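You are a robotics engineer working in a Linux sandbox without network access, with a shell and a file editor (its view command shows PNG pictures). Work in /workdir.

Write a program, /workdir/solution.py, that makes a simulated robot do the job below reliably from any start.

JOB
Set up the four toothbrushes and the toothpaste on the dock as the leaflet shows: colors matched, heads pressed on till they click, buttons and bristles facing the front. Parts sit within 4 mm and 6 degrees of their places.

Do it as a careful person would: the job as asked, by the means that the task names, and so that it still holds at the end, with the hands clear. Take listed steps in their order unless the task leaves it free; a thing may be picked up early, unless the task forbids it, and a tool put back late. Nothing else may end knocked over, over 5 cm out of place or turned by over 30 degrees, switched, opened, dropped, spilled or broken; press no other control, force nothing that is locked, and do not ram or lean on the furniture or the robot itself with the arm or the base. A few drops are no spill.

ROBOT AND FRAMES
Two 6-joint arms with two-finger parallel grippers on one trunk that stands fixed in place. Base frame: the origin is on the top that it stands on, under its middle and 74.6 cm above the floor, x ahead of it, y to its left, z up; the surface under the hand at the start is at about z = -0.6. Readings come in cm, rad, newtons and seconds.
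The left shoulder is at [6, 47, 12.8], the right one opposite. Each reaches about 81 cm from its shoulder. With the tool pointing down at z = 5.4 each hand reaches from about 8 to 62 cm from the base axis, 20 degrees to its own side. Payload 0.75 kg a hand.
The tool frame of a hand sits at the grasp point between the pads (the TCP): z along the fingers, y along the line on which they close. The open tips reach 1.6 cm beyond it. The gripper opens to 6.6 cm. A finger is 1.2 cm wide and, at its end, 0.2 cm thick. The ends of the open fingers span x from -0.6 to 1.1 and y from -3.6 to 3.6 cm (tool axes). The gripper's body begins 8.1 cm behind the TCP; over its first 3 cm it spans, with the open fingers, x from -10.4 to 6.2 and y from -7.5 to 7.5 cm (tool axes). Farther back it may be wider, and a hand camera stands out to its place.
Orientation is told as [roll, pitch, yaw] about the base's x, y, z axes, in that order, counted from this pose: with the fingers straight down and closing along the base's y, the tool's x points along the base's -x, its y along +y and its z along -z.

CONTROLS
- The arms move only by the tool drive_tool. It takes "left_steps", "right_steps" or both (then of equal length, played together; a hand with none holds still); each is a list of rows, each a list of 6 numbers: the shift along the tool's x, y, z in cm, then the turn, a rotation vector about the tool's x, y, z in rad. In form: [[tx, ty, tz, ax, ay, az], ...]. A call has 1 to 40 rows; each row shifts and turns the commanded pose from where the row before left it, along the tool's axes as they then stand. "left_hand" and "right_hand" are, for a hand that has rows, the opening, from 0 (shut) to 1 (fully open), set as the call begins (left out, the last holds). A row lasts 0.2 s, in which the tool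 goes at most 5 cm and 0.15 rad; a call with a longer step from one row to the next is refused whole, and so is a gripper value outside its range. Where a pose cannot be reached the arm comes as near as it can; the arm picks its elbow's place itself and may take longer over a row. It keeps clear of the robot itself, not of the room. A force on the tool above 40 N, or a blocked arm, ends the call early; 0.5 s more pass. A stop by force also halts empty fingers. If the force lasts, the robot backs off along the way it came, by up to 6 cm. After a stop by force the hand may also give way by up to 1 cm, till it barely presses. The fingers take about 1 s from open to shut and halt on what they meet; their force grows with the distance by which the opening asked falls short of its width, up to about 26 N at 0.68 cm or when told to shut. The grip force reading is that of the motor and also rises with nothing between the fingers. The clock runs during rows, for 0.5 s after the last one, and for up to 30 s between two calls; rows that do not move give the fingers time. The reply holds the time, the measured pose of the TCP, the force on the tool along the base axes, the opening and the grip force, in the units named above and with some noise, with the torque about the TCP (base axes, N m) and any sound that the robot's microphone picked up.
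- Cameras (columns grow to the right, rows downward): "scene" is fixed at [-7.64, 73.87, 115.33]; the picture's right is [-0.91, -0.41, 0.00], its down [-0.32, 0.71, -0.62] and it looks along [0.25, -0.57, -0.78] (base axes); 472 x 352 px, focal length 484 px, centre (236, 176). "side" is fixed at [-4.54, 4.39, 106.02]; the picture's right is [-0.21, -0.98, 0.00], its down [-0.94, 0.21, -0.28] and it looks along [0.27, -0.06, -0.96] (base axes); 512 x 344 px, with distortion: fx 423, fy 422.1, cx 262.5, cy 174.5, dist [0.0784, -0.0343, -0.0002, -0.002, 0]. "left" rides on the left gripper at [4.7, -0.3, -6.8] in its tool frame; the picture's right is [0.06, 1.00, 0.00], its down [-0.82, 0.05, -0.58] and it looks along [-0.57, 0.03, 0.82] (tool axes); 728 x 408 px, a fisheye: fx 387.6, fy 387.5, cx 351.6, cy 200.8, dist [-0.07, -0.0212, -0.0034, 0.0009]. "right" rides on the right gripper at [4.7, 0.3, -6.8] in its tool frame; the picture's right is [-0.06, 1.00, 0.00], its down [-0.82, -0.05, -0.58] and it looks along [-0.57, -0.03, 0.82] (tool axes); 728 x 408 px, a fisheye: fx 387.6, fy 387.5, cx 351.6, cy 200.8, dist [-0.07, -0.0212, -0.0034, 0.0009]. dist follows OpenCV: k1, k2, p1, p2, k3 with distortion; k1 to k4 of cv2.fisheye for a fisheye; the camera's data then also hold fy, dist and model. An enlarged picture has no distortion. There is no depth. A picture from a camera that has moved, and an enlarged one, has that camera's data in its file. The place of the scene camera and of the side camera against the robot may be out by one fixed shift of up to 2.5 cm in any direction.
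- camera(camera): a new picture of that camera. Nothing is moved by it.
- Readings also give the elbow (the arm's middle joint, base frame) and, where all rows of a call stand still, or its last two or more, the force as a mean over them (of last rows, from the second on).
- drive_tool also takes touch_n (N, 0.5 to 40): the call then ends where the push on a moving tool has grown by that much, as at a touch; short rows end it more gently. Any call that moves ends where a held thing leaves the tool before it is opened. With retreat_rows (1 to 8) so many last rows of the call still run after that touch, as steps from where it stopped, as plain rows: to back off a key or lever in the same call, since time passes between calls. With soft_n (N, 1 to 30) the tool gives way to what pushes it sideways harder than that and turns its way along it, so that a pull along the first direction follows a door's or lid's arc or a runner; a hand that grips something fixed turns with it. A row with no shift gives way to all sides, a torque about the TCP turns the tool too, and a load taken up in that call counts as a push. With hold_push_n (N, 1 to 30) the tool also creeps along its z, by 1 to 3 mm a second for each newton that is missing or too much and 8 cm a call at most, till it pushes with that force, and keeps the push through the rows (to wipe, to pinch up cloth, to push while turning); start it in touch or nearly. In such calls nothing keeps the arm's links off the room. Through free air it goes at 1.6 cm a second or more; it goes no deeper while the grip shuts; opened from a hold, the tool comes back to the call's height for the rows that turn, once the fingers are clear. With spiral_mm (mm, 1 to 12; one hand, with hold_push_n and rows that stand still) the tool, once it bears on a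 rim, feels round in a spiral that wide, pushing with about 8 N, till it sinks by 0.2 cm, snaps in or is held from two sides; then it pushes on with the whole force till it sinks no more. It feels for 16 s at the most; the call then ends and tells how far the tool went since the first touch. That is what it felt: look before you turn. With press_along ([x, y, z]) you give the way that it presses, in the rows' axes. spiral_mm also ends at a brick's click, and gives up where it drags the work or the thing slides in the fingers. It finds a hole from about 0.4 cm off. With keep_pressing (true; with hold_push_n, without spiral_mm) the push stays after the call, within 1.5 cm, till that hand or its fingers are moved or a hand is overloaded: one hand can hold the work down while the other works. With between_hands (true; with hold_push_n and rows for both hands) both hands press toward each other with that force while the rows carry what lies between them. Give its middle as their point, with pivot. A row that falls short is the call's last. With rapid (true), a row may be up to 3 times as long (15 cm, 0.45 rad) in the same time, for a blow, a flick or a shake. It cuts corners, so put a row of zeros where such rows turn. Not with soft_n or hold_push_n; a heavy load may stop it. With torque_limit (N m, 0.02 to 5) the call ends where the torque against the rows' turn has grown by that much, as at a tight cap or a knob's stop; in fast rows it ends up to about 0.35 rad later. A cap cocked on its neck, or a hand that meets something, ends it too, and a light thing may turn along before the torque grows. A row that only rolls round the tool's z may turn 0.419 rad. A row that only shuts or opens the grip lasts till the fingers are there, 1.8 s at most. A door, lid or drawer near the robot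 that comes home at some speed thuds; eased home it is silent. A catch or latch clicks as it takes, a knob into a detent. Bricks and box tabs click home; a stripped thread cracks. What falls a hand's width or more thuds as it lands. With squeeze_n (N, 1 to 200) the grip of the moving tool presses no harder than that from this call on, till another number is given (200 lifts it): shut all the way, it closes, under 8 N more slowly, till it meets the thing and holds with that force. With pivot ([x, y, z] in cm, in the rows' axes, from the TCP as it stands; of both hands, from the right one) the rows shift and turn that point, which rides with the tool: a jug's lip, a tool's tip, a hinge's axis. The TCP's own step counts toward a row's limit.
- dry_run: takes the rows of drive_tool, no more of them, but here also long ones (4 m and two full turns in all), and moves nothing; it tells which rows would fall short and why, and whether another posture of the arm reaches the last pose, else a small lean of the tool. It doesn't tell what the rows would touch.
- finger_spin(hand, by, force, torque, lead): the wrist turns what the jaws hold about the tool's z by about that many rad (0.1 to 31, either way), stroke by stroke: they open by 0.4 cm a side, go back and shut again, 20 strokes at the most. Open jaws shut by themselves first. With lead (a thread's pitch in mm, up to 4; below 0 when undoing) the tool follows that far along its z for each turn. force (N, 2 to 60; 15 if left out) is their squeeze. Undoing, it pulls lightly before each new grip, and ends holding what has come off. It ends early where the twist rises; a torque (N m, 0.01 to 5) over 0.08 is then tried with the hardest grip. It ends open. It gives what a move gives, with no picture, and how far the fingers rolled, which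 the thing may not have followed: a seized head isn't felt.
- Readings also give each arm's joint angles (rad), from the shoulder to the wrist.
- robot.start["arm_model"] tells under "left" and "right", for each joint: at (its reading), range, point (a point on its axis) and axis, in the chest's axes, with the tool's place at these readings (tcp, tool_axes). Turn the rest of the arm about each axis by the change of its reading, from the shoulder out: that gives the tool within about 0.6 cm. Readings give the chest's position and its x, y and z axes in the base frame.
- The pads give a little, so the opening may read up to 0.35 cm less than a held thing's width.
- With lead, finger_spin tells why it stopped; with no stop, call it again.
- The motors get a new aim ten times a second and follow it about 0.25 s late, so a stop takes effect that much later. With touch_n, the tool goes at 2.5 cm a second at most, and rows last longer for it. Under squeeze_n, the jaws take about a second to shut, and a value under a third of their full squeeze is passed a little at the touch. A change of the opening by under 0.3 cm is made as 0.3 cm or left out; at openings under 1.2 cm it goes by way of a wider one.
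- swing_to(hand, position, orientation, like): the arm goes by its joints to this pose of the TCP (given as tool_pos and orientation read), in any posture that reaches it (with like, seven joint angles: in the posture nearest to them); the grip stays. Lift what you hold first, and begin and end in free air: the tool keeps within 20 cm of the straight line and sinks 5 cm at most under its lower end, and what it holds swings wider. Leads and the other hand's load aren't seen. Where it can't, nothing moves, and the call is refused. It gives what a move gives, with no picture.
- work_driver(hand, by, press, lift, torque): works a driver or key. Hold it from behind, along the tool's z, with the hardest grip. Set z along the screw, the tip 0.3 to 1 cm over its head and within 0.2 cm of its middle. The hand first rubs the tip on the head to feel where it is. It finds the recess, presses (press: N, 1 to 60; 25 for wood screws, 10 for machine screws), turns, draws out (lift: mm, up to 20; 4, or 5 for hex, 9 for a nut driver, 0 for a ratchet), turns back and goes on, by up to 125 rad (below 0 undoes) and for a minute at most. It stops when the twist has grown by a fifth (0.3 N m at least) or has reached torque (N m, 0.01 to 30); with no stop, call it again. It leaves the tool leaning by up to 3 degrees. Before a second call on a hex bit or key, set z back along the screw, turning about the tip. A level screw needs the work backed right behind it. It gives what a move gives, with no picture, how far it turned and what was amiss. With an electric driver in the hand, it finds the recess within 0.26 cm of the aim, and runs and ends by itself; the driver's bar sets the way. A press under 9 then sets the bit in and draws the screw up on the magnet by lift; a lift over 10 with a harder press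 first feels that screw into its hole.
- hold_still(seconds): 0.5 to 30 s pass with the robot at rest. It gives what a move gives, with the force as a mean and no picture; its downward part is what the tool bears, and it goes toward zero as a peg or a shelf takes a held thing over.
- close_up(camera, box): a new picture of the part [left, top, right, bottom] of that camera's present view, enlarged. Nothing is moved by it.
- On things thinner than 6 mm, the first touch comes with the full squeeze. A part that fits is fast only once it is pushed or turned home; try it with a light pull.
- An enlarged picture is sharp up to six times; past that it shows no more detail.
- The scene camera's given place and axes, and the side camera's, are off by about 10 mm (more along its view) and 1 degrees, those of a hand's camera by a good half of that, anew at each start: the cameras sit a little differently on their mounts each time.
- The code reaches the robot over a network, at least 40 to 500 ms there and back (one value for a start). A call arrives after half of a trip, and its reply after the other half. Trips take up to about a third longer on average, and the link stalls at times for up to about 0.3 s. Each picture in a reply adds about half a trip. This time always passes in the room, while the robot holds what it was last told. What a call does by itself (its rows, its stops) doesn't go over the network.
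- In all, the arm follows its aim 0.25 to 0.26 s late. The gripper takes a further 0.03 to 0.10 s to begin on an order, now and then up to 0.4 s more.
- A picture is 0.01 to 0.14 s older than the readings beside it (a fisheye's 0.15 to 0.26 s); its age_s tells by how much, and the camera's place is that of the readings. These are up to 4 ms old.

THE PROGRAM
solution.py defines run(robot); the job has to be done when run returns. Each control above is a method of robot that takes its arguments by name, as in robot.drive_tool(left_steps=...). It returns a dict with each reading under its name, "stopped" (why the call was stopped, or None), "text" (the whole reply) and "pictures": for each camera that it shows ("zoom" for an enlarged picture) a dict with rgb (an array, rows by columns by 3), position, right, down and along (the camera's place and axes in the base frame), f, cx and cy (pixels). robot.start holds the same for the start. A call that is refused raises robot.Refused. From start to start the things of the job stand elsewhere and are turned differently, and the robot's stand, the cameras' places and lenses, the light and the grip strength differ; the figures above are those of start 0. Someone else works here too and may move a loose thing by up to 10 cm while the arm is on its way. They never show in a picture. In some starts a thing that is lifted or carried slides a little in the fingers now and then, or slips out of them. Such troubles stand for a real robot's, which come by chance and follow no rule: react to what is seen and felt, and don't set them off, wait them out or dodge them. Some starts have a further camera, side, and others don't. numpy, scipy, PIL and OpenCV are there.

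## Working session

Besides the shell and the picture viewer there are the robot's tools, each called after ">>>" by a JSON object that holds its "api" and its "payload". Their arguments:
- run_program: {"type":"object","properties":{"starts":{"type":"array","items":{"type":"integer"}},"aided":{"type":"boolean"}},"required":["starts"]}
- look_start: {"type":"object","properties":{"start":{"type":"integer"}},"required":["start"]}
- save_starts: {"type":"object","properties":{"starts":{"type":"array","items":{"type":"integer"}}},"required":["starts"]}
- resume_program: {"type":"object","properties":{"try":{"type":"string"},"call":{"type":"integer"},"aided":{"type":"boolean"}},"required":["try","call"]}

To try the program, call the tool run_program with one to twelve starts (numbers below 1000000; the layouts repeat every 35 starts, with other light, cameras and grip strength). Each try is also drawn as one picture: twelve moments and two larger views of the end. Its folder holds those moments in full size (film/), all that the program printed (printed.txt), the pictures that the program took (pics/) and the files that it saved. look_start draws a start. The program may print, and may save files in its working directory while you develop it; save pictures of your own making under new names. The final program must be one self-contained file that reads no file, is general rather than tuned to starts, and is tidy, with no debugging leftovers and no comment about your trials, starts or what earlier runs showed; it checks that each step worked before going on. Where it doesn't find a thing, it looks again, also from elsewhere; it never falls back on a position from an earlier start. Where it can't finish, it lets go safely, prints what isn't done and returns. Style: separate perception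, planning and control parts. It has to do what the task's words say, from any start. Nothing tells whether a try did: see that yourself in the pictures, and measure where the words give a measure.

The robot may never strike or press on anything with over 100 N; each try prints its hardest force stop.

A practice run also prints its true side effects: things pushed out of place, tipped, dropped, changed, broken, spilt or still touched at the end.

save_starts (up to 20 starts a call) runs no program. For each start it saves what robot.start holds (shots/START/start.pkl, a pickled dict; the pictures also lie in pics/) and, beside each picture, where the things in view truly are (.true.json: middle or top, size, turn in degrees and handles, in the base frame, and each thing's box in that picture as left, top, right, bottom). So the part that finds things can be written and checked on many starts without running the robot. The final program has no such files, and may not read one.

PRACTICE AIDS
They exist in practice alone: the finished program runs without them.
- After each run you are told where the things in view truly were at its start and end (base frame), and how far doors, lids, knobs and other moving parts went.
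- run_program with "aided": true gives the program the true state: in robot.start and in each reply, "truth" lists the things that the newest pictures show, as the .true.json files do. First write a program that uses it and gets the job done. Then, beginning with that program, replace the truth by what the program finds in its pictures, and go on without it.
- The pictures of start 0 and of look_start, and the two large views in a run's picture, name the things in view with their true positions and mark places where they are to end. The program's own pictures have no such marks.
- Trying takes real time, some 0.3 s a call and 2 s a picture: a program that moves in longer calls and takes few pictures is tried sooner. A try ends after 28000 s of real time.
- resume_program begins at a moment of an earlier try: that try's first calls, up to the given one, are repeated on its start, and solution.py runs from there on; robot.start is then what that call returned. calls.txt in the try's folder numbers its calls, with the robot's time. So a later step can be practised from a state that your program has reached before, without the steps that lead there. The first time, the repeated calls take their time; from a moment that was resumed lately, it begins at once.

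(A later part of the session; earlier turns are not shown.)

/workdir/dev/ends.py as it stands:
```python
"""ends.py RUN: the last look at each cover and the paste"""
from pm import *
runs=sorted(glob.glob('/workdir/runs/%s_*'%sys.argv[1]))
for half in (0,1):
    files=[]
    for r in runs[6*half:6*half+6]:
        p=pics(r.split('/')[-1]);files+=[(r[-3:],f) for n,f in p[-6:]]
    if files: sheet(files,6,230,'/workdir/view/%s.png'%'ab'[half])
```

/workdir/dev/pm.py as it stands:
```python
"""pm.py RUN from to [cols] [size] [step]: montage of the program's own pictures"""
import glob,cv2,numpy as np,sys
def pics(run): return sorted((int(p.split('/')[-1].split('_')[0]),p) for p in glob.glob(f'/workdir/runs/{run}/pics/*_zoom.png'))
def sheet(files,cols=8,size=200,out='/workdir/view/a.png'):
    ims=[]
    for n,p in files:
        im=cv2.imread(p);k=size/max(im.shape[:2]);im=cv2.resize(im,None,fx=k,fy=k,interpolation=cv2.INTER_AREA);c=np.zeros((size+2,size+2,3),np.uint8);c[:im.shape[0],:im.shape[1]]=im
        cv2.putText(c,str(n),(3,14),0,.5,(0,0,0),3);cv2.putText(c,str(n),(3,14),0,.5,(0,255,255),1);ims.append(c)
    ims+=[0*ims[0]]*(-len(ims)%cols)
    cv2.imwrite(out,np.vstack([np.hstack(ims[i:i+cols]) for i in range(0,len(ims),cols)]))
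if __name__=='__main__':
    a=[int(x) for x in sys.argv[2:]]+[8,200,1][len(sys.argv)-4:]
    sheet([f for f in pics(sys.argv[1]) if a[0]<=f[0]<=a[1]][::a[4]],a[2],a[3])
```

View /workdir/view/a.png

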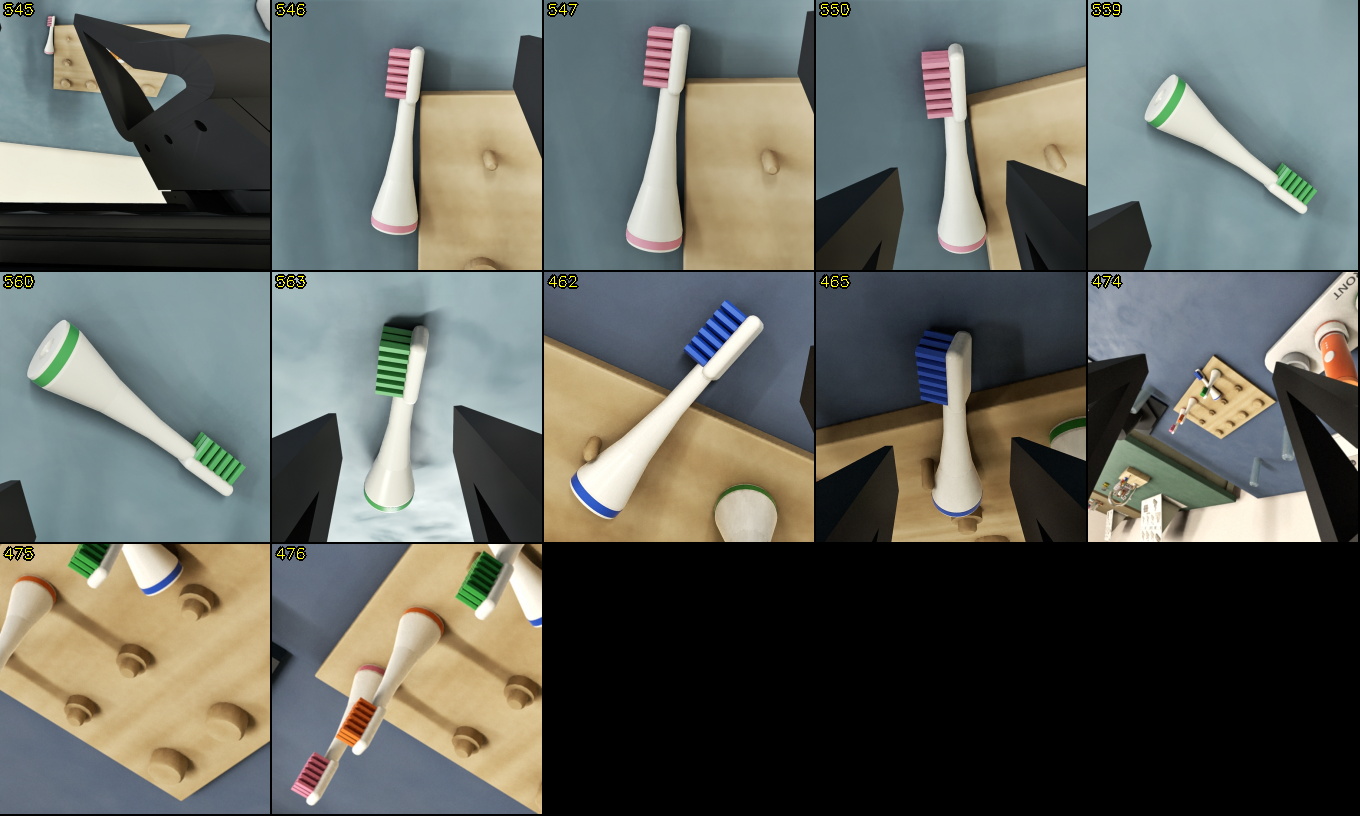

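>>> {"api": "run_program", "payload": {"starts": [178,192,193,194,195,196,197,198,199,200,201,202]}}

```text
start 178: the simulator could not run this start; take another

start 192: the program ran to its end; ended at 1631 s after 915 calls; force stops 0; side effects: none; picture: runs/061_start192/film.png
truly, at the start (base frame, cm): charging dock middle [33.0, 3.3, 1.9], turned -97.0 degrees; toothbrush handle middle [22.6, 29.0, 7.3], turned -103.0 degrees; marker ring middle [27.0, -31.6, 1.5], turned -100.0 degrees; head cover middle [7.4, -11.0, 4.0], turned -54.0 degrees; toothbrush handle middle [14.9, 26.2, 7.3], turned -79.0 degrees; marker ring middle [29.0, -20.8, 1.5], turned -100.0 degrees; head cover middle [14.9, -37.9, 4.0], turned -113.0 degrees; toothbrush handle middle [43.3, 40.1, 7.3], turned -123.0 degrees; marker ring middle [26.1, -37.0, 1.5], turned -100.0 degrees; head cover middle [42.4, -26.6, 4.0], turned 83.0 degrees; toothbrush handle middle [43.1, 29.7, 7.3], turned -136.0 degrees; marker ring middle [28.0, -26.2, 1.5], turned -100.0 degrees; head cover middle [44.9, -10.4, 4.0], turned -135.0 degrees; toothpaste dispenser middle [43.8, 20.9, 6.9], turned -115.0 degrees; brush head middle [23.9, -16.5, 1.0], turned 86.0 degrees; brush head middle [20.6, -36.1, 4.4], turned -100.0 degrees
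truly, at the end (base frame, cm): charging dock middle [33.0, 3.3, 1.9], turned -97.0 degrees; toothbrush handle middle [34.6, 15.8, 8.7], turned -96.0 degrees; marker ring middle [34.6, 15.8, 13.7], turned 14.0 degrees; head cover middle [33.8, 9.8, 18.3], turned 108.0 degrees; toothbrush handle middle [33.8, 9.8, 8.7], turned -98.0 degrees; marker ring middle [33.8, 9.7, 13.7], turned 26.0 degrees; head cover middle [33.0, 3.8, 18.3], turned -143.0 degrees; toothbrush handle middle [33.0, 3.8, 8.7], turned -96.0 degrees; marker ring middle [33.0, 3.8, 13.7], turned -167.0 degrees; head cover middle [32.4, -2.1, 18.3], turned 38.0 degrees; toothbrush handle middle [32.3, -2.2, 8.7], turned -96.0 degrees; marker ring middle [32.3, -2.1, 13.7], turned 33.0 degrees; head cover middle [34.6, 15.9, 18.3], turned 142.0 degrees; toothpaste dispenser middle [31.4, -8.7, 8.3], turned -2.0 degrees; brush head middle [34.6, 15.8, 17.9], turned -97.0 degrees; brush head middle [33.8, 9.8, 17.9], turned -96.0 degrees
Trying anew: the right arm was stopped: stopped in row 11 (right hand): the held thing left the tool; the commanded pose is now the measured one
blue: button +0 deg, bristles +0 deg, clicked
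pink: button -1 deg, bristles +1 deg, clicked
green: button +1 deg, bristles +0 deg, clicked
orange: button +1 deg, bristles +2 deg, clicked
All parts are in their places.

start 193: the program ran to its end; ended at 1890 s after 1040 calls; force stops 0; side effects: none; picture: runs/061_start193/film.png
truly, at the start (base frame, cm): charging dock middle [29.8, 17.9, 1.6], turned 2.0 degrees; toothbrush handle middle [15.0, 29.2, 7.0], turned -96.0 degrees; marker ring middle [32.8, -27.6, 1.3], turned -102.0 degrees; head cover middle [40.5, 3.2, 3.7], turned 129.0 degrees; toothbrush handle middle [20.6, 28.6, 7.0], turned -81.0 degrees; marker ring middle [35.0, -16.8, 1.3], turned -102.0 degrees; head cover middle [34.9, 0.1, 3.7], turned -175.0 degrees; toothbrush handle middle [45.9, 45.7, 7.0], turned -123.0 degrees; marker ring middle [31.7, -33.0, 1.3], turned -102.0 degrees; head cover middle [22.7, 1.1, 3.7], turned 145.0 degrees; toothbrush handle middle [45.3, 30.2, 7.0], turned -85.0 degrees; marker ring middle [33.9, -22.2, 1.3], turned -102.0 degrees; head cover middle [46.6, -11.2, 3.7], turned 130.0 degrees; toothpaste dispenser middle [18.0, 41.6, 6.6], turned 95.0 degrees; brush head middle [27.6, -22.2, 1.1], turned 160.0 degrees; brush head middle [25.9, -35.3, 0.7], turned -122.0 degrees
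truly, at the end (base frame, cm): charging dock middle [29.8, 17.9, 1.6], turned 2.0 degrees; toothbrush handle middle [17.3, 17.4, 8.4], turned 3.0 degrees; marker ring middle [17.3, 17.3, 13.5], turned -125.0 degrees; head cover middle [29.3, 17.9, 18.0], turned -163.0 degrees; toothbrush handle middle [23.3, 17.7, 8.4], turned 1.0 degrees; marker ring middle [23.3, 17.7, 13.5], turned -162.0 degrees; head cover middle [23.4, 17.7, 18.0], turned 86.0 degrees; toothbrush handle middle [29.3, 17.9, 8.4], turned 3.0 degrees; marker ring middle [29.4, 17.9, 13.5], turned -89.0 degrees; head cover middle [17.2, 17.4, 18.0], turned 139.0 degrees; toothbrush handle middle [35.3, 18.1, 8.4], turned 4.0 degrees; marker ring middle [35.3, 18.0, 13.5], turned -156.0 degrees; head cover middle [35.2, 18.1, 18.0], turned 125.0 degrees; toothpaste dispenser middle [41.9, 18.4, 8.0], turned -152.0 degrees; brush head middle [17.3, 17.4, 17.6], turned 5.0 degrees; brush head middle [23.3, 17.7, 17.6], turned 4.0 degrees
Trying anew: no posture serves
blue: button +1 deg, bristles +3 deg, clicked
pink: button -1 deg, bristles +2 deg, clicked
green: button +1 deg, bristles +1 deg, clicked
orange: button +2 deg, bristles -0 deg, clicked
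All parts are in their places.

start 194: the program ran to its end; ended at 1566 s after 933 calls; force stops 0; side effects: none; picture: runs/061_start194/film.png
truly, at the start (base frame, cm): charging dock middle [38.7, -3.8, 1.2], turned -90.0 degrees; toothbrush handle middle [28.7, 27.6, 6.6], turned -91.0 degrees; marker ring middle [35.3, -37.3, 0.9], turned -91.0 degrees; head cover middle [28.3, -51.7, 3.3], turned -155.0 degrees; toothbrush handle middle [22.3, 11.9, 6.6], turned -127.0 degrees; marker ring middle [35.5, -26.3, 0.9], turned -91.0 degrees; head cover middle [16.6, -35.2, 3.3], turned -45.0 degrees; toothbrush handle middle [29.9, 33.9, 6.6], turned -52.0 degrees; marker ring middle [35.2, -42.8, 0.9], turned -91.0 degrees; head cover middle [17.2, -10.4, 3.3], turned 162.0 degrees; toothbrush handle middle [31.9, 19.6, 6.6], turned -61.0 degrees; marker ring middle [35.4, -31.8, 0.9], turned -91.0 degrees; head cover middle [43.7, -50.4, 3.3], turned 77.0 degrees; toothpaste dispenser middle [52.1, 27.9, 6.2], turned 137.0 degrees; brush head middle [28.7, -30.3, 0.6], turned 179.0 degrees; brush head middle [29.7, -42.7, 3.7], turned -91.0 degrees
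truly, at the end (base frame, cm): charging dock middle [38.7, -3.8, 1.2], turned -90.0 degrees; toothbrush handle middle [38.6, 8.7, 8.0], turned -89.0 degrees; marker ring middle [38.6, 8.7, 13.1], turned -170.0 degrees; head cover middle [38.8, -9.3, 17.6], turned 27.0 degrees; toothbrush handle middle [38.7, 2.7, 8.0], turned -89.0 degrees; marker ring middle [38.6, 2.7, 13.1], turned -142.0 degrees; head cover middle [38.8, 2.6, 17.6], turned 141.0 degrees; toothbrush handle middle [38.8, -3.3, 8.0], turned -90.0 degrees; marker ring middle [38.8, -3.3, 13.1], turned 179.0 degrees; head cover middle [38.6, 8.6, 17.6], turned -149.0 degrees; toothbrush handle middle [38.8, -9.3, 8.0], turned -88.0 degrees; marker ring middle [38.8, -9.3, 13.1], turned -30.0 degrees; head cover middle [38.8, -3.3, 17.6], turned 38.0 degrees; toothpaste dispenser middle [38.9, -16.0, 7.6], turned 45.0 degrees; brush head middle [38.6, 8.7, 17.2], turned -91.0 degrees; brush head middle [38.7, 2.7, 17.2], turned -89.0 degrees
blue: button +0 deg, bristles -1 deg, clicked
pink: button -1 deg, bristles -2 deg, clicked
green: button -1 deg, bristles +0 deg, clicked
orange: button +0 deg, bristles +1 deg, clicked
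All parts are in their places.

start 195: the program ran to its end; ended at 1914 s after 933 calls; force stops 0; side effects: none; picture: runs/061_start195/film.png
truly, at the start (base frame, cm): charging dock middle [35.5, 10.6, 2.0], turned -94.0 degrees; toothbrush handle middle [30.5, 40.2, 7.4], turned -126.0 degrees; marker ring middle [21.8, -21.8, 1.6], turned -92.0 degrees; head cover middle [48.3, 3.6, 4.1], turned -151.0 degrees; toothbrush handle middle [19.6, 21.9, 7.4], turned -130.0 degrees; marker ring middle [22.1, -10.8, 1.6], turned -92.0 degrees; head cover middle [44.0, -10.4, 4.1], turned -103.0 degrees; toothbrush handle middle [46.5, 27.9, 7.4], turned -97.0 degrees; marker ring middle [21.6, -27.3, 1.6], turned -92.0 degrees; head cover middle [39.5, -19.4, 4.1], turned -16.0 degrees; toothbrush handle middle [35.1, 33.3, 7.4], turned -130.0 degrees; marker ring middle [22.0, -16.3, 1.6], turned -92.0 degrees; head cover middle [21.1, -35.4, 4.1], turned -3.0 degrees; toothpaste dispenser middle [43.5, 46.2, 7.0], turned 54.0 degrees; brush head middle [15.7, -13.3, 1.4], turned 151.0 degrees; brush head middle [16.1, -27.1, 4.5], turned -92.0 degrees
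truly, at the end (base frame, cm): charging dock middle [35.5, 10.6, 2.0], turned -94.0 degrees; toothbrush handle middle [36.3, 23.1, 8.8], turned -94.0 degrees; marker ring middle [36.3, 23.0, 13.8], turned -96.0 degrees; head cover middle [35.5, 11.1, 18.4], turned -48.0 degrees; toothbrush handle middle [36.0, 17.1, 8.8], turned -94.0 degrees; marker ring middle [36.0, 17.1, 13.8], turned 22.0 degrees; head cover middle [35.9, 17.1, 18.4], turned -97.0 degrees; toothbrush handle middle [35.5, 11.1, 8.8], turned -93.0 degrees; marker ring middle [35.5, 11.1, 13.8], turned 132.0 degrees; head cover middle [36.4, 23.0, 18.4], turned -54.0 degrees; toothbrush handle middle [35.0, 5.1, 8.8], turned -94.0 degrees; marker ring middle [35.1, 5.1, 13.8], turned -175.0 degrees; head cover middle [35.1, 5.1, 18.4], turned 111.0 degrees; toothpaste dispenser middle [34.5, -1.5, 8.4], turned 130.0 degrees; brush head middle [36.3, 23.1, 18.0], turned -95.0 degrees; brush head middle [36.0, 17.1, 18.0], turned -93.0 degrees
Trying anew: the green head is not where it was
blue: button -0 deg, bristles +0 deg, clicked
pink: button -0 deg, bristles +0 deg, clicked
green: button +0 deg, bristles +1 deg, clicked
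orange: button -0 deg, bristles -2 deg, clicked
All parts are in their places.

start 196: the program ran to its end; ended at 1647 s after 879 calls; force stops 0; side effects: none; picture: runs/061_start196/film.png
truly, at the start (base frame, cm): charging dock middle [23.6, 2.2, 2.1], turned -127.0 degrees; toothbrush handle middle [17.5, 27.9, 7.5], turned -111.0 degrees; marker ring middle [27.4, -29.0, 1.7], turned -91.0 degrees; head cover middle [39.8, -20.0, 4.2], turned -64.0 degrees; toothbrush handle middle [20.7, 22.3, 7.5], turned -107.0 degrees; marker ring middle [27.6, -18.1, 1.7], turned -91.0 degrees; head cover middle [40.2, -27.1, 4.2], turned -106.0 degrees; toothbrush handle middle [31.0, 34.2, 7.5], turned -99.0 degrees; marker ring middle [27.3, -34.5, 1.7], turned -91.0 degrees; head cover middle [22.0, -50.7, 4.2], turned -90.0 degrees; toothbrush handle middle [33.7, 27.9, 7.5], turned -57.0 degrees; marker ring middle [27.5, -23.5, 1.7], turned -91.0 degrees; head cover middle [40.0, -47.4, 4.2], turned 167.0 degrees; toothpaste dispenser middle [41.0, 18.1, 7.1], turned -106.0 degrees; brush head middle [22.0, -23.4, 4.6], turned -91.0 degrees; brush head middle [22.9, -37.8, 1.2], turned 156.0 degrees
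truly, at the end (base frame, cm): charging dock middle [23.6, 2.2, 2.1], turned -127.0 degrees; toothbrush handle middle [31.0, 12.3, 8.9], turned -128.0 degrees; marker ring middle [31.0, 12.2, 13.9], turned 173.0 degrees; head cover middle [31.0, 12.2, 18.5], turned 151.0 degrees; toothbrush handle middle [27.4, 7.5, 8.9], turned -129.0 degrees; marker ring middle [27.4, 7.5, 13.9], turned -151.0 degrees; head cover middle [27.5, 7.5, 18.5], turned 111.0 degrees; toothbrush handle middle [23.9, 2.7, 8.9], turned -127.0 degrees; marker ring middle [23.8, 2.7, 13.9], turned -97.0 degrees; head cover middle [23.9, 2.6, 18.5], turned 117.0 degrees; toothbrush handle middle [20.3, -2.2, 8.9], turned -128.0 degrees; marker ring middle [20.3, -2.1, 13.9], turned -92.0 degrees; head cover middle [20.2, -2.3, 18.5], turned -32.0 degrees; toothpaste dispenser middle [16.3, -7.5, 8.5], turned -63.0 degrees; brush head middle [31.0, 12.3, 18.1], turned -126.0 degrees; brush head middle [27.4, 7.5, 18.1], turned -127.0 degrees
blue: button -0 deg, bristles +2 deg, clicked
pink: button -2 deg, bristles +0 deg, clicked
green: button +0 deg, bristles -0 deg, clicked
orange: button -0 deg, bristles -1 deg, clicked
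All parts are in their places.

start 197: the program ran to its end; ended at 1454 s after 897 calls; force stops 0; side effects: none; picture: runs/061_start197/film.png
truly, at the start (base frame, cm): charging dock middle [33.4, -0.8, 1.5], turned -90.0 degrees; toothbrush handle middle [23.5, 29.9, 6.9], turned -103.0 degrees; marker ring middle [33.5, -33.2, 1.1], turned -91.0 degrees; head cover middle [43.7, -13.7, 3.6], turned 145.0 degrees; toothbrush handle middle [18.1, 11.0, 6.9], turned -81.0 degrees; marker ring middle [33.7, -22.2, 1.1], turned -91.0 degrees; head cover middle [15.1, -1.6, 3.6], turned -22.0 degrees; toothbrush handle middle [36.5, 35.9, 6.9], turned -100.0 degrees; marker ring middle [33.4, -38.6, 1.1], turned -91.0 degrees; head cover middle [48.6, -32.9, 3.6], turned 72.0 degrees; toothbrush handle middle [24.4, 19.5, 6.9], turned -114.0 degrees; marker ring middle [33.6, -27.7, 1.1], turned -91.0 degrees; head cover middle [15.3, -21.0, 3.6], turned 132.0 degrees; toothpaste dispenser middle [20.8, -2.8, 6.5], turned 14.0 degrees; brush head middle [28.1, -27.6, 4.0], turned -91.0 degrees; brush head middle [25.2, -50.1, 0.1], turned -78.0 degrees
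truly, at the end (base frame, cm): charging dock middle [33.4, -0.8, 1.5], turned -90.0 degrees; toothbrush handle middle [33.3, 11.7, 8.3], turned -90.0 degrees; marker ring middle [33.4, 11.7, 13.3], turned 178.0 degrees; head cover middle [33.3, -0.3, 17.9], turned 85.0 degrees; toothbrush handle middle [33.3, 5.7, 8.3], turned -88.0 degrees; marker ring middle [33.3, 5.7, 13.3], turned -156.0 degrees; head cover middle [33.3, 11.7, 17.9], turned -12.0 degrees; toothbrush handle middle [33.4, -0.3, 8.3], turned -89.0 degrees; marker ring middle [33.4, -0.3, 13.3], turned -171.0 degrees; head cover middle [33.4, 5.7, 17.9], turned -5.0 degrees; toothbrush handle middle [33.4, -6.3, 8.3], turned -91.0 degrees; marker ring middle [33.4, -6.3, 13.3], turned -118.0 degrees; head cover middle [33.5, -6.3, 17.9], turned -1.0 degrees; toothpaste dispenser middle [33.4, -13.1, 7.9], turned 34.0 degrees; brush head middle [33.3, 11.7, 17.5], turned -91.0 degrees; brush head middle [33.3, 5.7, 17.5], turned -90.0 degrees
blue: button -1 deg, bristles -1 deg, clicked
pink: button +1 deg, bristles -0 deg, clicked
green: button +0 deg, bristles -0 deg, clicked
orange: button -1 deg, bristles -2 deg, clicked
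All parts are in their places.

start 198: the program ran to its end; ended at 2212 s after 1050 calls; force stops 0; side effects: none; picture: runs/061_start198/film.png
truly, at the start (base frame, cm): charging dock middle [37.1, 3.0, 1.9], turned 96.0 degrees; toothbrush handle middle [33.2, 24.0, 7.3], turned -56.0 degrees; marker ring middle [33.6, -34.0, 1.6], turned -105.0 degrees; head cover middle [14.5, -8.9, 4.0], turned -179.0 degrees; toothbrush handle middle [21.7, 22.7, 7.3], turned -118.0 degrees; marker ring middle [36.5, -23.4, 1.6], turned -105.0 degrees; head cover middle [17.7, -14.7, 4.0], turned -37.0 degrees; toothbrush handle middle [25.5, 32.5, 7.3], turned -76.0 degrees; marker ring middle [32.2, -39.4, 1.6], turned -105.0 degrees; head cover middle [48.4, -14.2, 4.0], turned -104.0 degrees; toothbrush handle middle [35.1, 33.8, 7.3], turned -102.0 degrees; marker ring middle [35.0, -28.7, 1.6], turned -105.0 degrees; head cover middle [52.0, -20.0, 4.0], turned 61.0 degrees; toothpaste dispenser middle [46.3, 17.5, 6.9], turned -3.0 degrees; brush head middle [29.7, -27.3, 4.4], turned -105.0 degrees; brush head middle [28.9, -35.9, 1.4], turned 51.0 degrees
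truly, at the end (base frame, cm): charging dock middle [37.1, 3.0, 1.9], turned 96.0 degrees; toothbrush handle middle [38.5, -9.5, 8.7], turned 97.0 degrees; marker ring middle [38.5, -9.4, 13.8], turned -116.0 degrees; head cover middle [37.9, -3.6, 18.3], turned 148.0 degrees; toothbrush handle middle [37.8, -3.5, 8.7], turned 99.0 degrees; marker ring middle [37.9, -3.5, 13.8], turned -145.0 degrees; head cover middle [38.4, -9.5, 18.3], turned -122.0 degrees; toothbrush handle middle [37.2, 2.5, 8.7], turned 93.0 degrees; marker ring middle [37.1, 2.5, 13.8], turned -158.0 degrees; head cover middle [36.6, 8.5, 18.3], turned -143.0 degrees; toothbrush handle middle [36.5, 8.5, 8.7], turned 97.0 degrees; marker ring middle [36.5, 8.5, 13.8], turned -166.0 degrees; head cover middle [37.2, 2.4, 18.3], turned -11.0 degrees; toothpaste dispenser middle [35.8, 15.1, 8.3], turned -16.0 degrees; brush head middle [38.5, -9.5, 17.9], turned 97.0 degrees; brush head middle [37.8, -3.5, 18.0], turned 96.0 degrees
Trying anew: the pink head does not go on
Trying anew: the pink head does not go on
blue: button +2 deg, bristles +3 deg, clicked
pink: button +3 deg, bristles +1 deg, clicked
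green: button -3 deg, bristles +0 deg, clicked
orange: button +1 deg, bristles +2 deg, clicked
All parts are in their places.

start 199: the program ran to its end; ended at 1456 s after 933 calls; force stops 0; side effects: none; picture: runs/061_start199/film.png
truly, at the start (base frame, cm): charging dock middle [37.2, 5.9, 1.7], turned -94.0 degrees; toothbrush handle middle [34.5, 41.7, 7.1], turned -130.0 degrees; marker ring middle [30.5, -26.5, 1.3], turned -97.0 degrees; head cover middle [52.6, -20.5, 3.8], turned 32.0 degrees; toothbrush handle middle [19.2, 24.9, 7.1], turned -118.0 degrees; marker ring middle [31.9, -15.6, 1.3], turned -97.0 degrees; head cover middle [44.9, -29.9, 3.8], turned -87.0 degrees; toothbrush handle middle [30.8, 33.9, 7.1], turned -84.0 degrees; marker ring middle [29.8, -31.9, 1.3], turned -97.0 degrees; head cover middle [11.5, -16.0, 3.8], turned -144.0 degrees; toothbrush handle middle [40.5, 26.2, 7.1], turned -70.0 degrees; marker ring middle [31.2, -21.0, 1.3], turned -97.0 degrees; head cover middle [47.0, -6.5, 3.8], turned -68.0 degrees; toothpaste dispenser middle [47.6, 33.6, 6.7], turned 166.0 degrees; brush head middle [25.8, -20.3, 4.2], turned -97.0 degrees; brush head middle [22.9, -31.0, 0.9], turned 117.0 degrees
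truly, at the end (base frame, cm): charging dock middle [37.2, 5.9, 1.7], turned -94.0 degrees; toothbrush handle middle [38.2, 18.4, 8.5], turned -94.0 degrees; marker ring middle [38.1, 18.4, 13.5], turned -29.0 degrees; head cover middle [37.2, 6.4, 18.1], turned -34.0 degrees; toothbrush handle middle [37.7, 12.5, 8.5], turned -95.0 degrees; marker ring middle [37.7, 12.4, 13.5], turned -33.0 degrees; head cover middle [37.7, 12.5, 18.1], turned -175.0 degrees; toothbrush handle middle [37.3, 6.4, 8.5], turned -91.0 degrees; marker ring middle [37.2, 6.4, 13.5], turned -136.0 degrees; head cover middle [36.9, 0.4, 18.1], turned 112.0 degrees; toothbrush handle middle [36.8, 0.4, 8.5], turned -94.0 degrees; marker ring middle [36.8, 0.5, 13.5], turned -142.0 degrees; head cover middle [38.1, 18.4, 18.1], turned 122.0 degrees; toothpaste dispenser middle [36.3, -6.3, 8.1], turned -108.0 degrees; brush head middle [38.2, 18.4, 17.7], turned -96.0 degrees; brush head middle [37.7, 12.5, 17.7], turned -95.0 degrees
blue: button +0 deg, bristles -2 deg, clicked
pink: button -1 deg, bristles -2 deg, clicked
green: button +3 deg, bristles +2 deg, clicked
orange: button +1 deg, bristles -1 deg, clicked
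All parts are in their places.

start 200: the simulator could not run this start; take another

start 201: the program ran to its end; ended at 1965 s after 1007 calls; force stops 0; side effects: none; picture: runs/061_start201/film.png
truly, at the start (base frame, cm): charging dock middle [29.3, 13.1, 2.1], turned 90.0 degrees; toothbrush handle middle [23.3, 42.1, 7.5], turned -61.0 degrees; marker ring middle [30.8, -27.1, 1.7], turned -90.0 degrees; head cover middle [49.6, -1.2, 4.2], turned -116.0 degrees; toothbrush handle middle [19.6, 27.2, 7.5], turned -130.0 degrees; marker ring middle [30.8, -16.1, 1.7], turned -90.0 degrees; head cover middle [14.9, 10.9, 4.2], turned 89.0 degrees; toothbrush handle middle [45.1, 33.6, 7.5], turned -118.0 degrees; marker ring middle [30.8, -32.6, 1.7], turned -90.0 degrees; head cover middle [11.4, -14.3, 4.2], turned 77.0 degrees; toothbrush handle middle [50.4, 29.6, 7.5], turned -65.0 degrees; marker ring middle [30.8, -21.6, 1.7], turned -90.0 degrees; head cover middle [49.3, -22.7, 4.2], turned 51.0 degrees; toothpaste dispenser middle [45.7, 9.0, 7.1], turned 13.0 degrees; brush head middle [25.3, -21.6, 4.6], turned -90.0 degrees; brush head middle [25.8, -30.9, 1.5], turned -132.0 degrees
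truly, at the end (base frame, cm): charging dock middle [29.3, 13.1, 2.1], turned 90.0 degrees; toothbrush handle middle [29.3, 0.7, 8.9], turned 92.0 degrees; marker ring middle [29.3, 0.7, 13.9], turned -111.0 degrees; head cover middle [29.3, 18.6, 18.5], turned 16.0 degrees; toothbrush handle middle [29.3, 6.6, 8.9], turned 89.0 degrees; marker ring middle [29.3, 6.6, 13.9], turned -161.0 degrees; head cover middle [29.3, 6.6, 18.5], turned -139.0 degrees; toothbrush handle middle [29.2, 12.6, 8.9], turned 92.0 degrees; marker ring middle [29.3, 12.6, 13.9], turned -156.0 degrees; head cover middle [29.2, 12.6, 18.5], turned 35.0 degrees; toothbrush handle middle [29.3, 18.6, 8.9], turned 91.0 degrees; marker ring middle [29.3, 18.6, 13.9], turned -138.0 degrees; head cover middle [29.3, 0.7, 18.5], turned 148.0 degrees; toothpaste dispenser middle [29.2, 25.4, 8.5], turned -1.0 degrees; brush head middle [29.3, 0.7, 18.1], turned 92.0 degrees; brush head middle [29.3, 6.6, 18.1], turned 90.0 degrees
Trying anew: no posture serves
blue: button +2 deg, bristles +2 deg, clicked
pink: button -2 deg, bristles -0 deg, clicked
green: button +2 deg, bristles +2 deg, clicked
orange: button -0 deg, bristles +1 deg, clicked
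All parts are in their places.

start 202: the program ran to its end; ended at 1545 s after 874 calls; force stops 0; side effects: none; picture: runs/061_start202/film.png
truly, at the start (base frame, cm): charging dock middle [28.8, -1.7, 1.4], turned 103.0 degrees; toothbrush handle middle [19.4, 26.4, 6.8], turned -92.0 degrees; marker ring middle [38.3, -32.8, 1.1], turned -75.0 degrees; head cover middle [60.0, -20.1, 3.5], turned -33.0 degrees; toothbrush handle middle [9.1, 19.5, 6.8], turned -56.0 degrees; marker ring middle [35.5, -22.1, 1.1], turned -75.0 degrees; head cover middle [14.1, -4.9, 3.5], turned 4.0 degrees; toothbrush handle middle [19.8, 32.4, 6.8], turned -80.0 degrees; marker ring middle [39.7, -38.1, 1.1], turned -75.0 degrees; head cover middle [40.5, 2.1, 3.5], turned 151.0 degrees; toothbrush handle middle [26.1, 28.5, 6.8], turned -55.0 degrees; marker ring middle [36.9, -27.5, 1.1], turned -75.0 degrees; head cover middle [45.9, -49.6, 3.5], turned -108.0 degrees; toothpaste dispenser middle [36.9, 23.9, 6.4], turned 17.0 degrees; brush head middle [30.5, -24.7, 0.9], turned -137.0 degrees; brush head middle [34.4, -39.5, 3.9], turned -75.0 degrees
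truly, at the end (base frame, cm): charging dock middle [28.9, -1.7, 1.4], turned 103.0 degrees; toothbrush handle middle [31.6, -13.8, 8.2], turned 103.0 degrees; marker ring middle [31.7, -13.9, 13.3], turned 149.0 degrees; head cover middle [28.9, -2.2, 17.8], turned 32.0 degrees; toothbrush handle middle [30.4, -8.0, 8.2], turned 103.0 degrees; marker ring middle [30.4, -8.0, 13.3], turned -102.0 degrees; head cover middle [30.3, -8.1, 17.8], turned -63.0 degrees; toothbrush handle middle [29.0, -2.2, 8.2], turned 103.0 degrees; marker ring middle [29.0, -2.2, 13.3], turned -93.0 degrees; head cover middle [31.7, -13.8, 17.8], turned 125.0 degrees; toothbrush handle middle [27.6, 3.7, 8.2], turned 104.0 degrees; marker ring middle [27.6, 3.7, 13.3], turned 169.0 degrees; head cover middle [27.7, 3.6, 17.8], turned -1.0 degrees; toothpaste dispenser middle [26.1, 10.2, 7.8], turned 0.0 degrees; brush head middle [31.6, -13.8, 17.4], turned 102.0 degrees; brush head middle [30.4, -8.0, 17.4], turned 104.0 degrees
Trying anew: no clear path
Trying anew: no posture serves
blue: button +1 deg, bristles +0 deg, clicked
pink: button -0 deg, bristles -1 deg, clicked
green: button +0 deg, bristles -0 deg, clicked
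orange: button +1 deg, bristles +2 deg, clicked
All parts are in their places.
```

```bash
cd /workdir; cmp solution.py dev/solution_060.py && echo same; wc -l solution.py; cd dev; python3 ends.py 061; ls ../runs | grep 061; grep -n -i -E "slip|left the|fell|drop|thud" ../runs/061_start192/printed.txt ../runs/061_start192/calls.txt | head -20; cat ../runs/061_start192/printed.txt | tail -30
```

```text
same
2478 solution.py
061_start192
061_start193
061_start194
061_start195
061_start196
061_start197
061_start198
061_start199
061_start201
061_start202
../runs/061_start192/printed.txt:1:Trying anew: the right arm was stopped: stopped in row 11 (right hand): the held thing left the tool; the commanded pose is now the measured one
Trying anew: the right arm was stopped: stopped in row 11 (right hand): the held thing left the tool; the commanded pose is now the measured one
blue: button +0 deg, bristles +0 deg, clicked
pink: button -1 deg, bristles +1 deg, clicked
green: button +1 deg, bristles +0 deg, clicked
orange: button +1 deg, bristles +2 deg, clicked
All parts are in their places.
```

View /workdir/view/a.png

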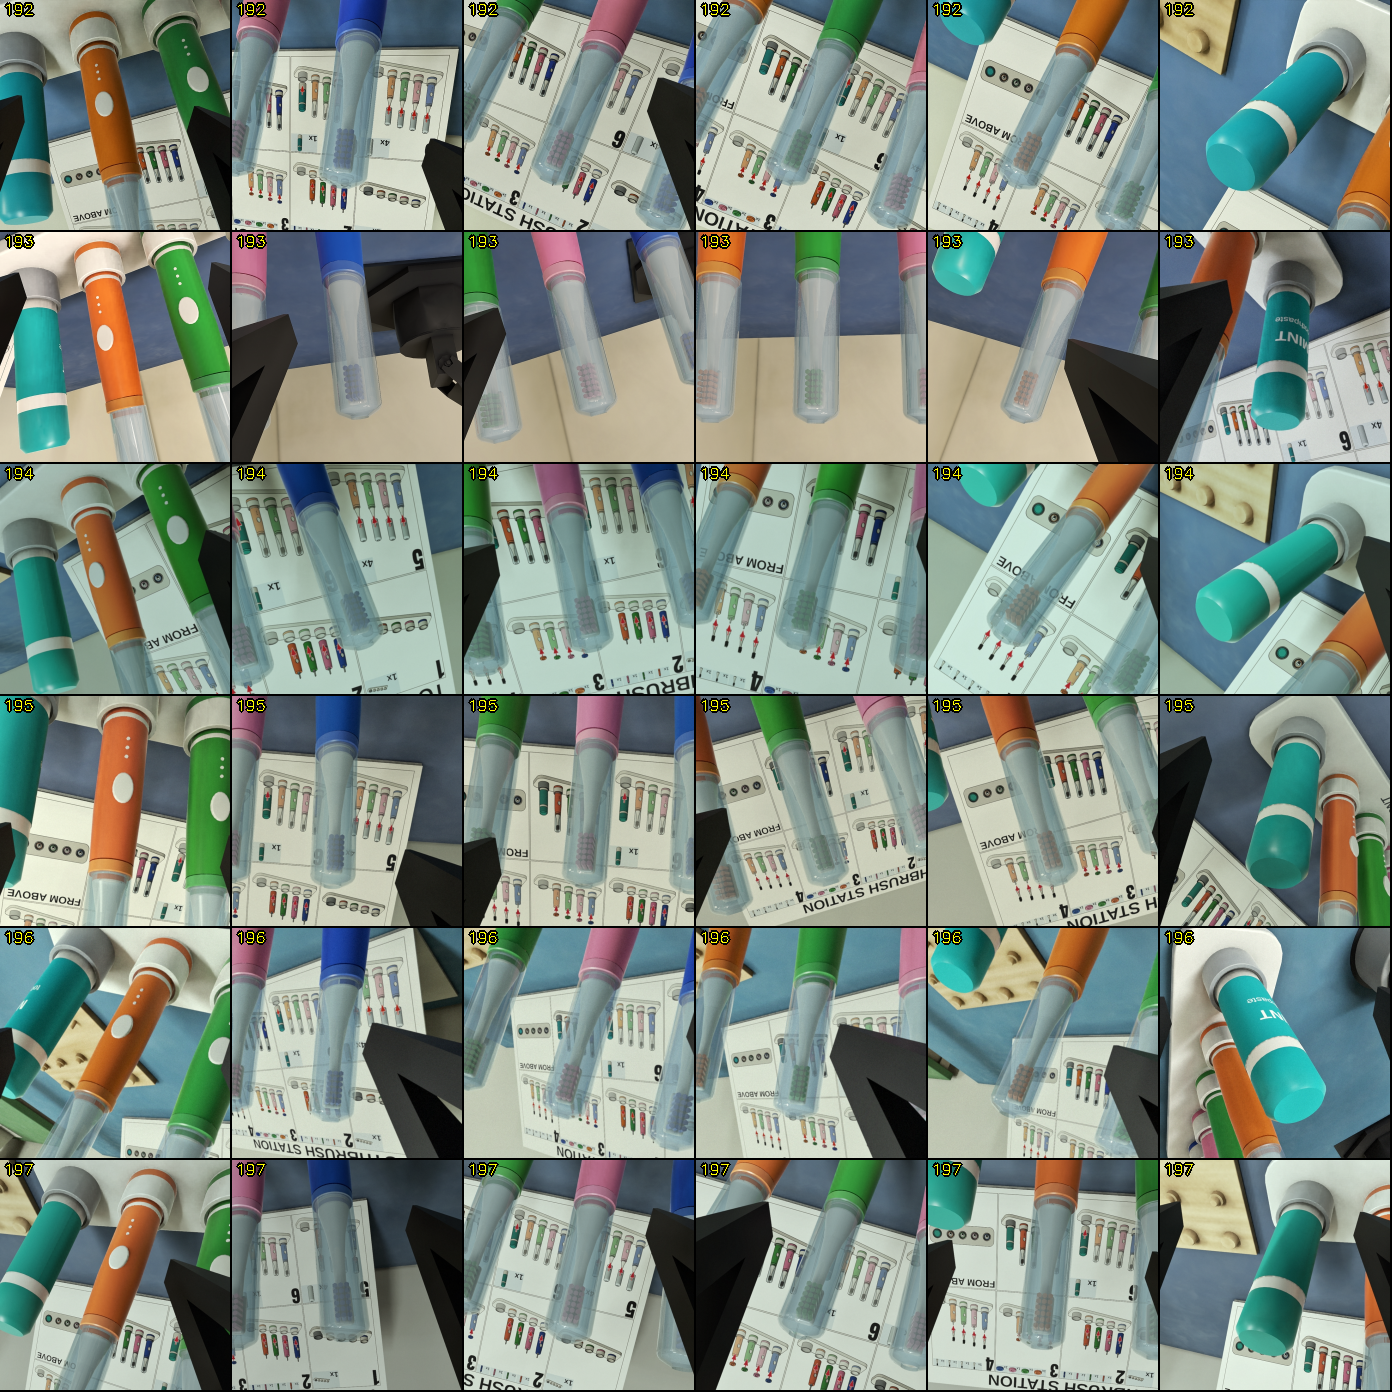

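View /workdir/view/b.png

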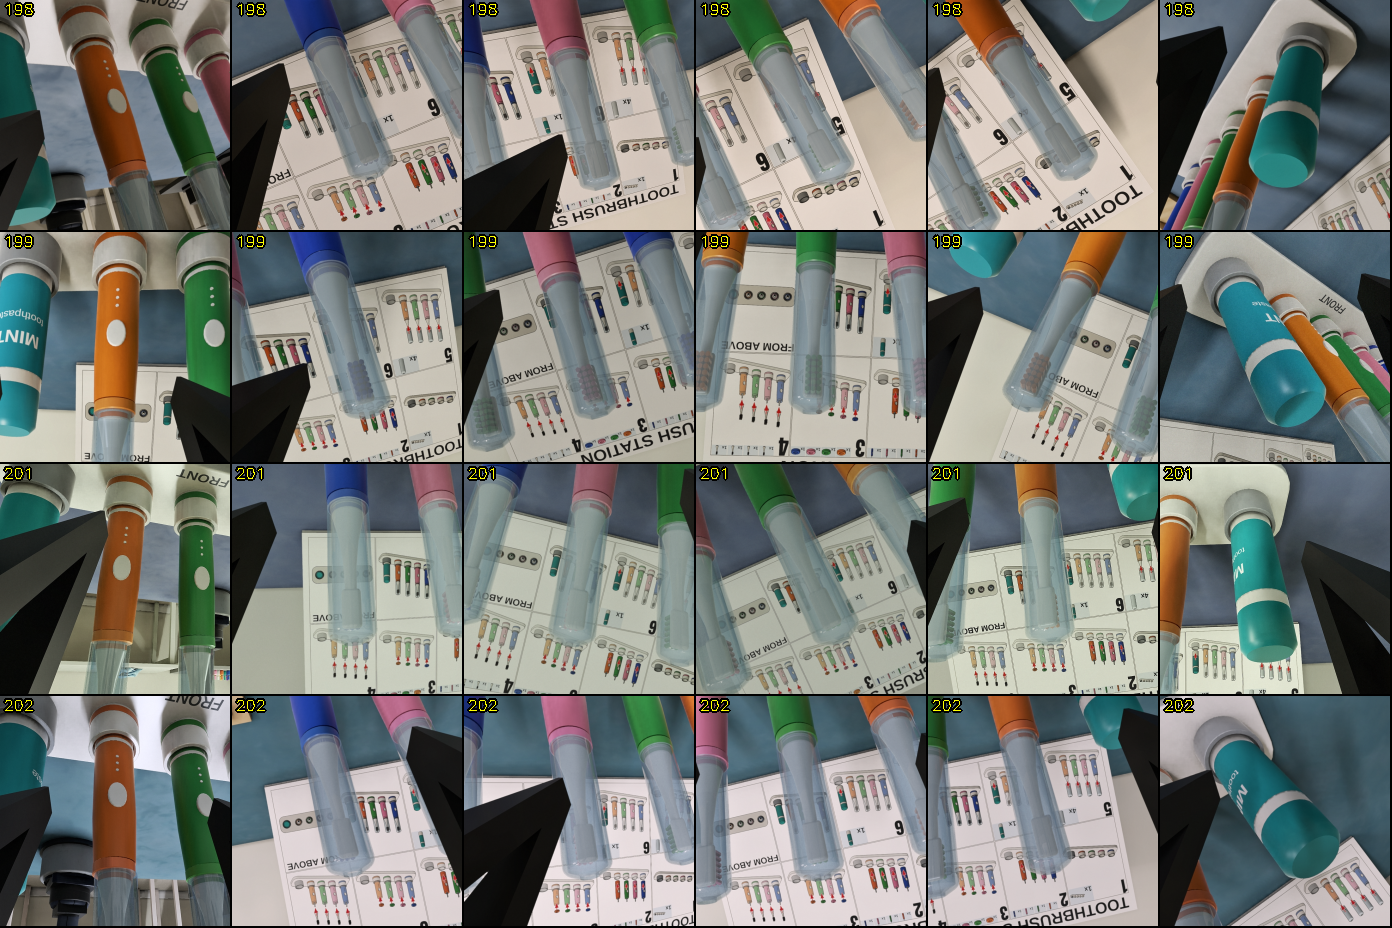

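```bash
cd /workdir; ls runs/061_start192 runs/061_start192/film; wc -l runs/061_start192/calls.txt; grep -n swing_to runs/061_start192/calls.txt | cut -c1-200; head -5 runs/061_start192/calls.txt | cut -c1-200; cat dev/around.py
```

```text
runs/061_start192:
calls.txt
film
film.png
pics
printed.txt
solution.py

runs/061_start192/film:
00_0s.png
01_55s.png
02_94s.png
03_156s.png
04_258s.png
05_371s.png
06_572s.png
07_745s.png
08_926s.png
09_1139s.png
10_1335s.png
11_1631s.png
915 runs/061_start192/calls.txt
1:1 0.9 s swing_to
4:4 5.1 s swing_to
423:423 733.2 s swing_to
424:424 734.2 s swing_to
1 0.9 s swing_to
2 1.9 s drive_tool
3 4.1 s drive_tool
4 5.1 s swing_to
5 6.1 s drive_tool
"""around.py RUN from to ...: the pictures of these calls"""
from pm import *
import json
files=[];a=sys.argv[1:]
for run,lo,hi in zip(a[::3],a[1::3],a[2::3]):
    calls=[int(l.split()[0]) for l in open(f'/workdir/runs/{run}/calls.txt') if 'close_up' in l]
    files+=[(c,p) for c,(_,p) in zip(calls,pics(run)) if int(lo)<=c<=int(hi)]
for c,p in files: d=json.load(open(p[:-3]+'json'));print(c,d['position'],np.round(d['along'],2))
sheet(files,5,270)
```

```bash
cd /workdir; sed -n 395,440p runs/061_start192/calls.txt; cd dev; python3 around.py 061_start192 395 450
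```

```text
395 689.3 s drive_tool
396 689.6 s close_up
397 693.1 s drive_tool
398 693.4 s close_up
399 696.9 s drive_tool
400 697.2 s close_up
401 700.7 s drive_tool
402 701.0 s close_up
403 703.1 s drive_tool
404 703.4 s close_up
405 705.4 s drive_tool
406 705.7 s close_up
407 707.2 s drive_tool
408 709.4 s drive_tool
409 709.7 s close_up
410 712.7 s drive_tool
411 714.1 s drive_tool
412 714.3 s close_up
413 714.7 s close_up
414 715.2 s close_up
415 717.1 s drive_tool
416 721.3 s drive_tool
417 721.5 s close_up
418 724.4 s drive_tool
419 725.6 s drive_tool
420 727.7 s drive_tool
421 728.0 s close_up
422 732.3 s drive_tool
423 733.2 s swing_to
424 734.2 s swing_to
425 738.5 s drive_tool
426 742.5 s drive_tool
427 743.7 s drive_tool
428 743.9 s close_up
429 744.7 s close_up
430 748.9 s drive_tool
431 752.5 s drive_tool
432 754.2 s drive_tool
433 754.4 s close_up
434 754.9 s close_up
435 757.9 s drive_tool
436 758.2 s close_up
437 758.6 s close_up
438 759.1 s close_up
439 761.0 s drive_tool
440 764.9 s drive_tool
396 [33.95, -9.5, 19.84] [-0.21  0.87 -0.44]
398 [33.93, -9.55, 19.75] [-0.22  0.87 -0.45]
400 [33.93, -9.54, 19.83] [-0.22  0.87 -0.44]
402 [34.0, -9.46, 20.1] [-0.22  0.87 -0.44]
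404 [34.0, -9.47, 19.26] [-0.22  0.87 -0.44]
406 [33.99, -9.49, 18.88] [-0.22  0.87 -0.44]
409 [35.41, -14.64, 22.94] [-0.22  0.87 -0.44]
412 [24.82, -18.76, 16.64] [-0.4   0.35 -0.85]
413 [24.82, -18.76, 16.64] [-0.4   0.35 -0.85]
414 [24.82, -18.76, 16.64] [-0.4   0.35 -0.85]
417 [22.41, -17.57, 17.58] [ 0.16  0.1  -0.98]
421 [22.53, -17.6, 14.05] [ 0.11  0.07 -0.99]
428 [20.19, 13.34, 30.16] [ 0.33 -0.6  -0.73]
429 [20.19, 13.34, 30.16] [ 0.33 -0.6  -0.73]
433 [13.74, -33.68, 32.34] [ 0.18  0.76 -0.63]
434 [13.74, -33.68, 32.34] [ 0.18  0.76 -0.63]
436 [20.02, -20.98, 16.38] [ 0.18  0.62 -0.76]
437 [20.02, -20.98, 16.38] [ 0.18  0.62 -0.76]
438 [20.02, -20.98, 16.38] [ 0.18  0.62 -0.76]
442 [9.44, -8.85, 11.03] [ 0.78 -0.43 -0.45]
447 [13.9, -11.39, 9.21] [ 0.78 -0.42 -0.46]
449 [31.59, 28.17, 25.46] [-0.2 -0.4 -0.9]
```

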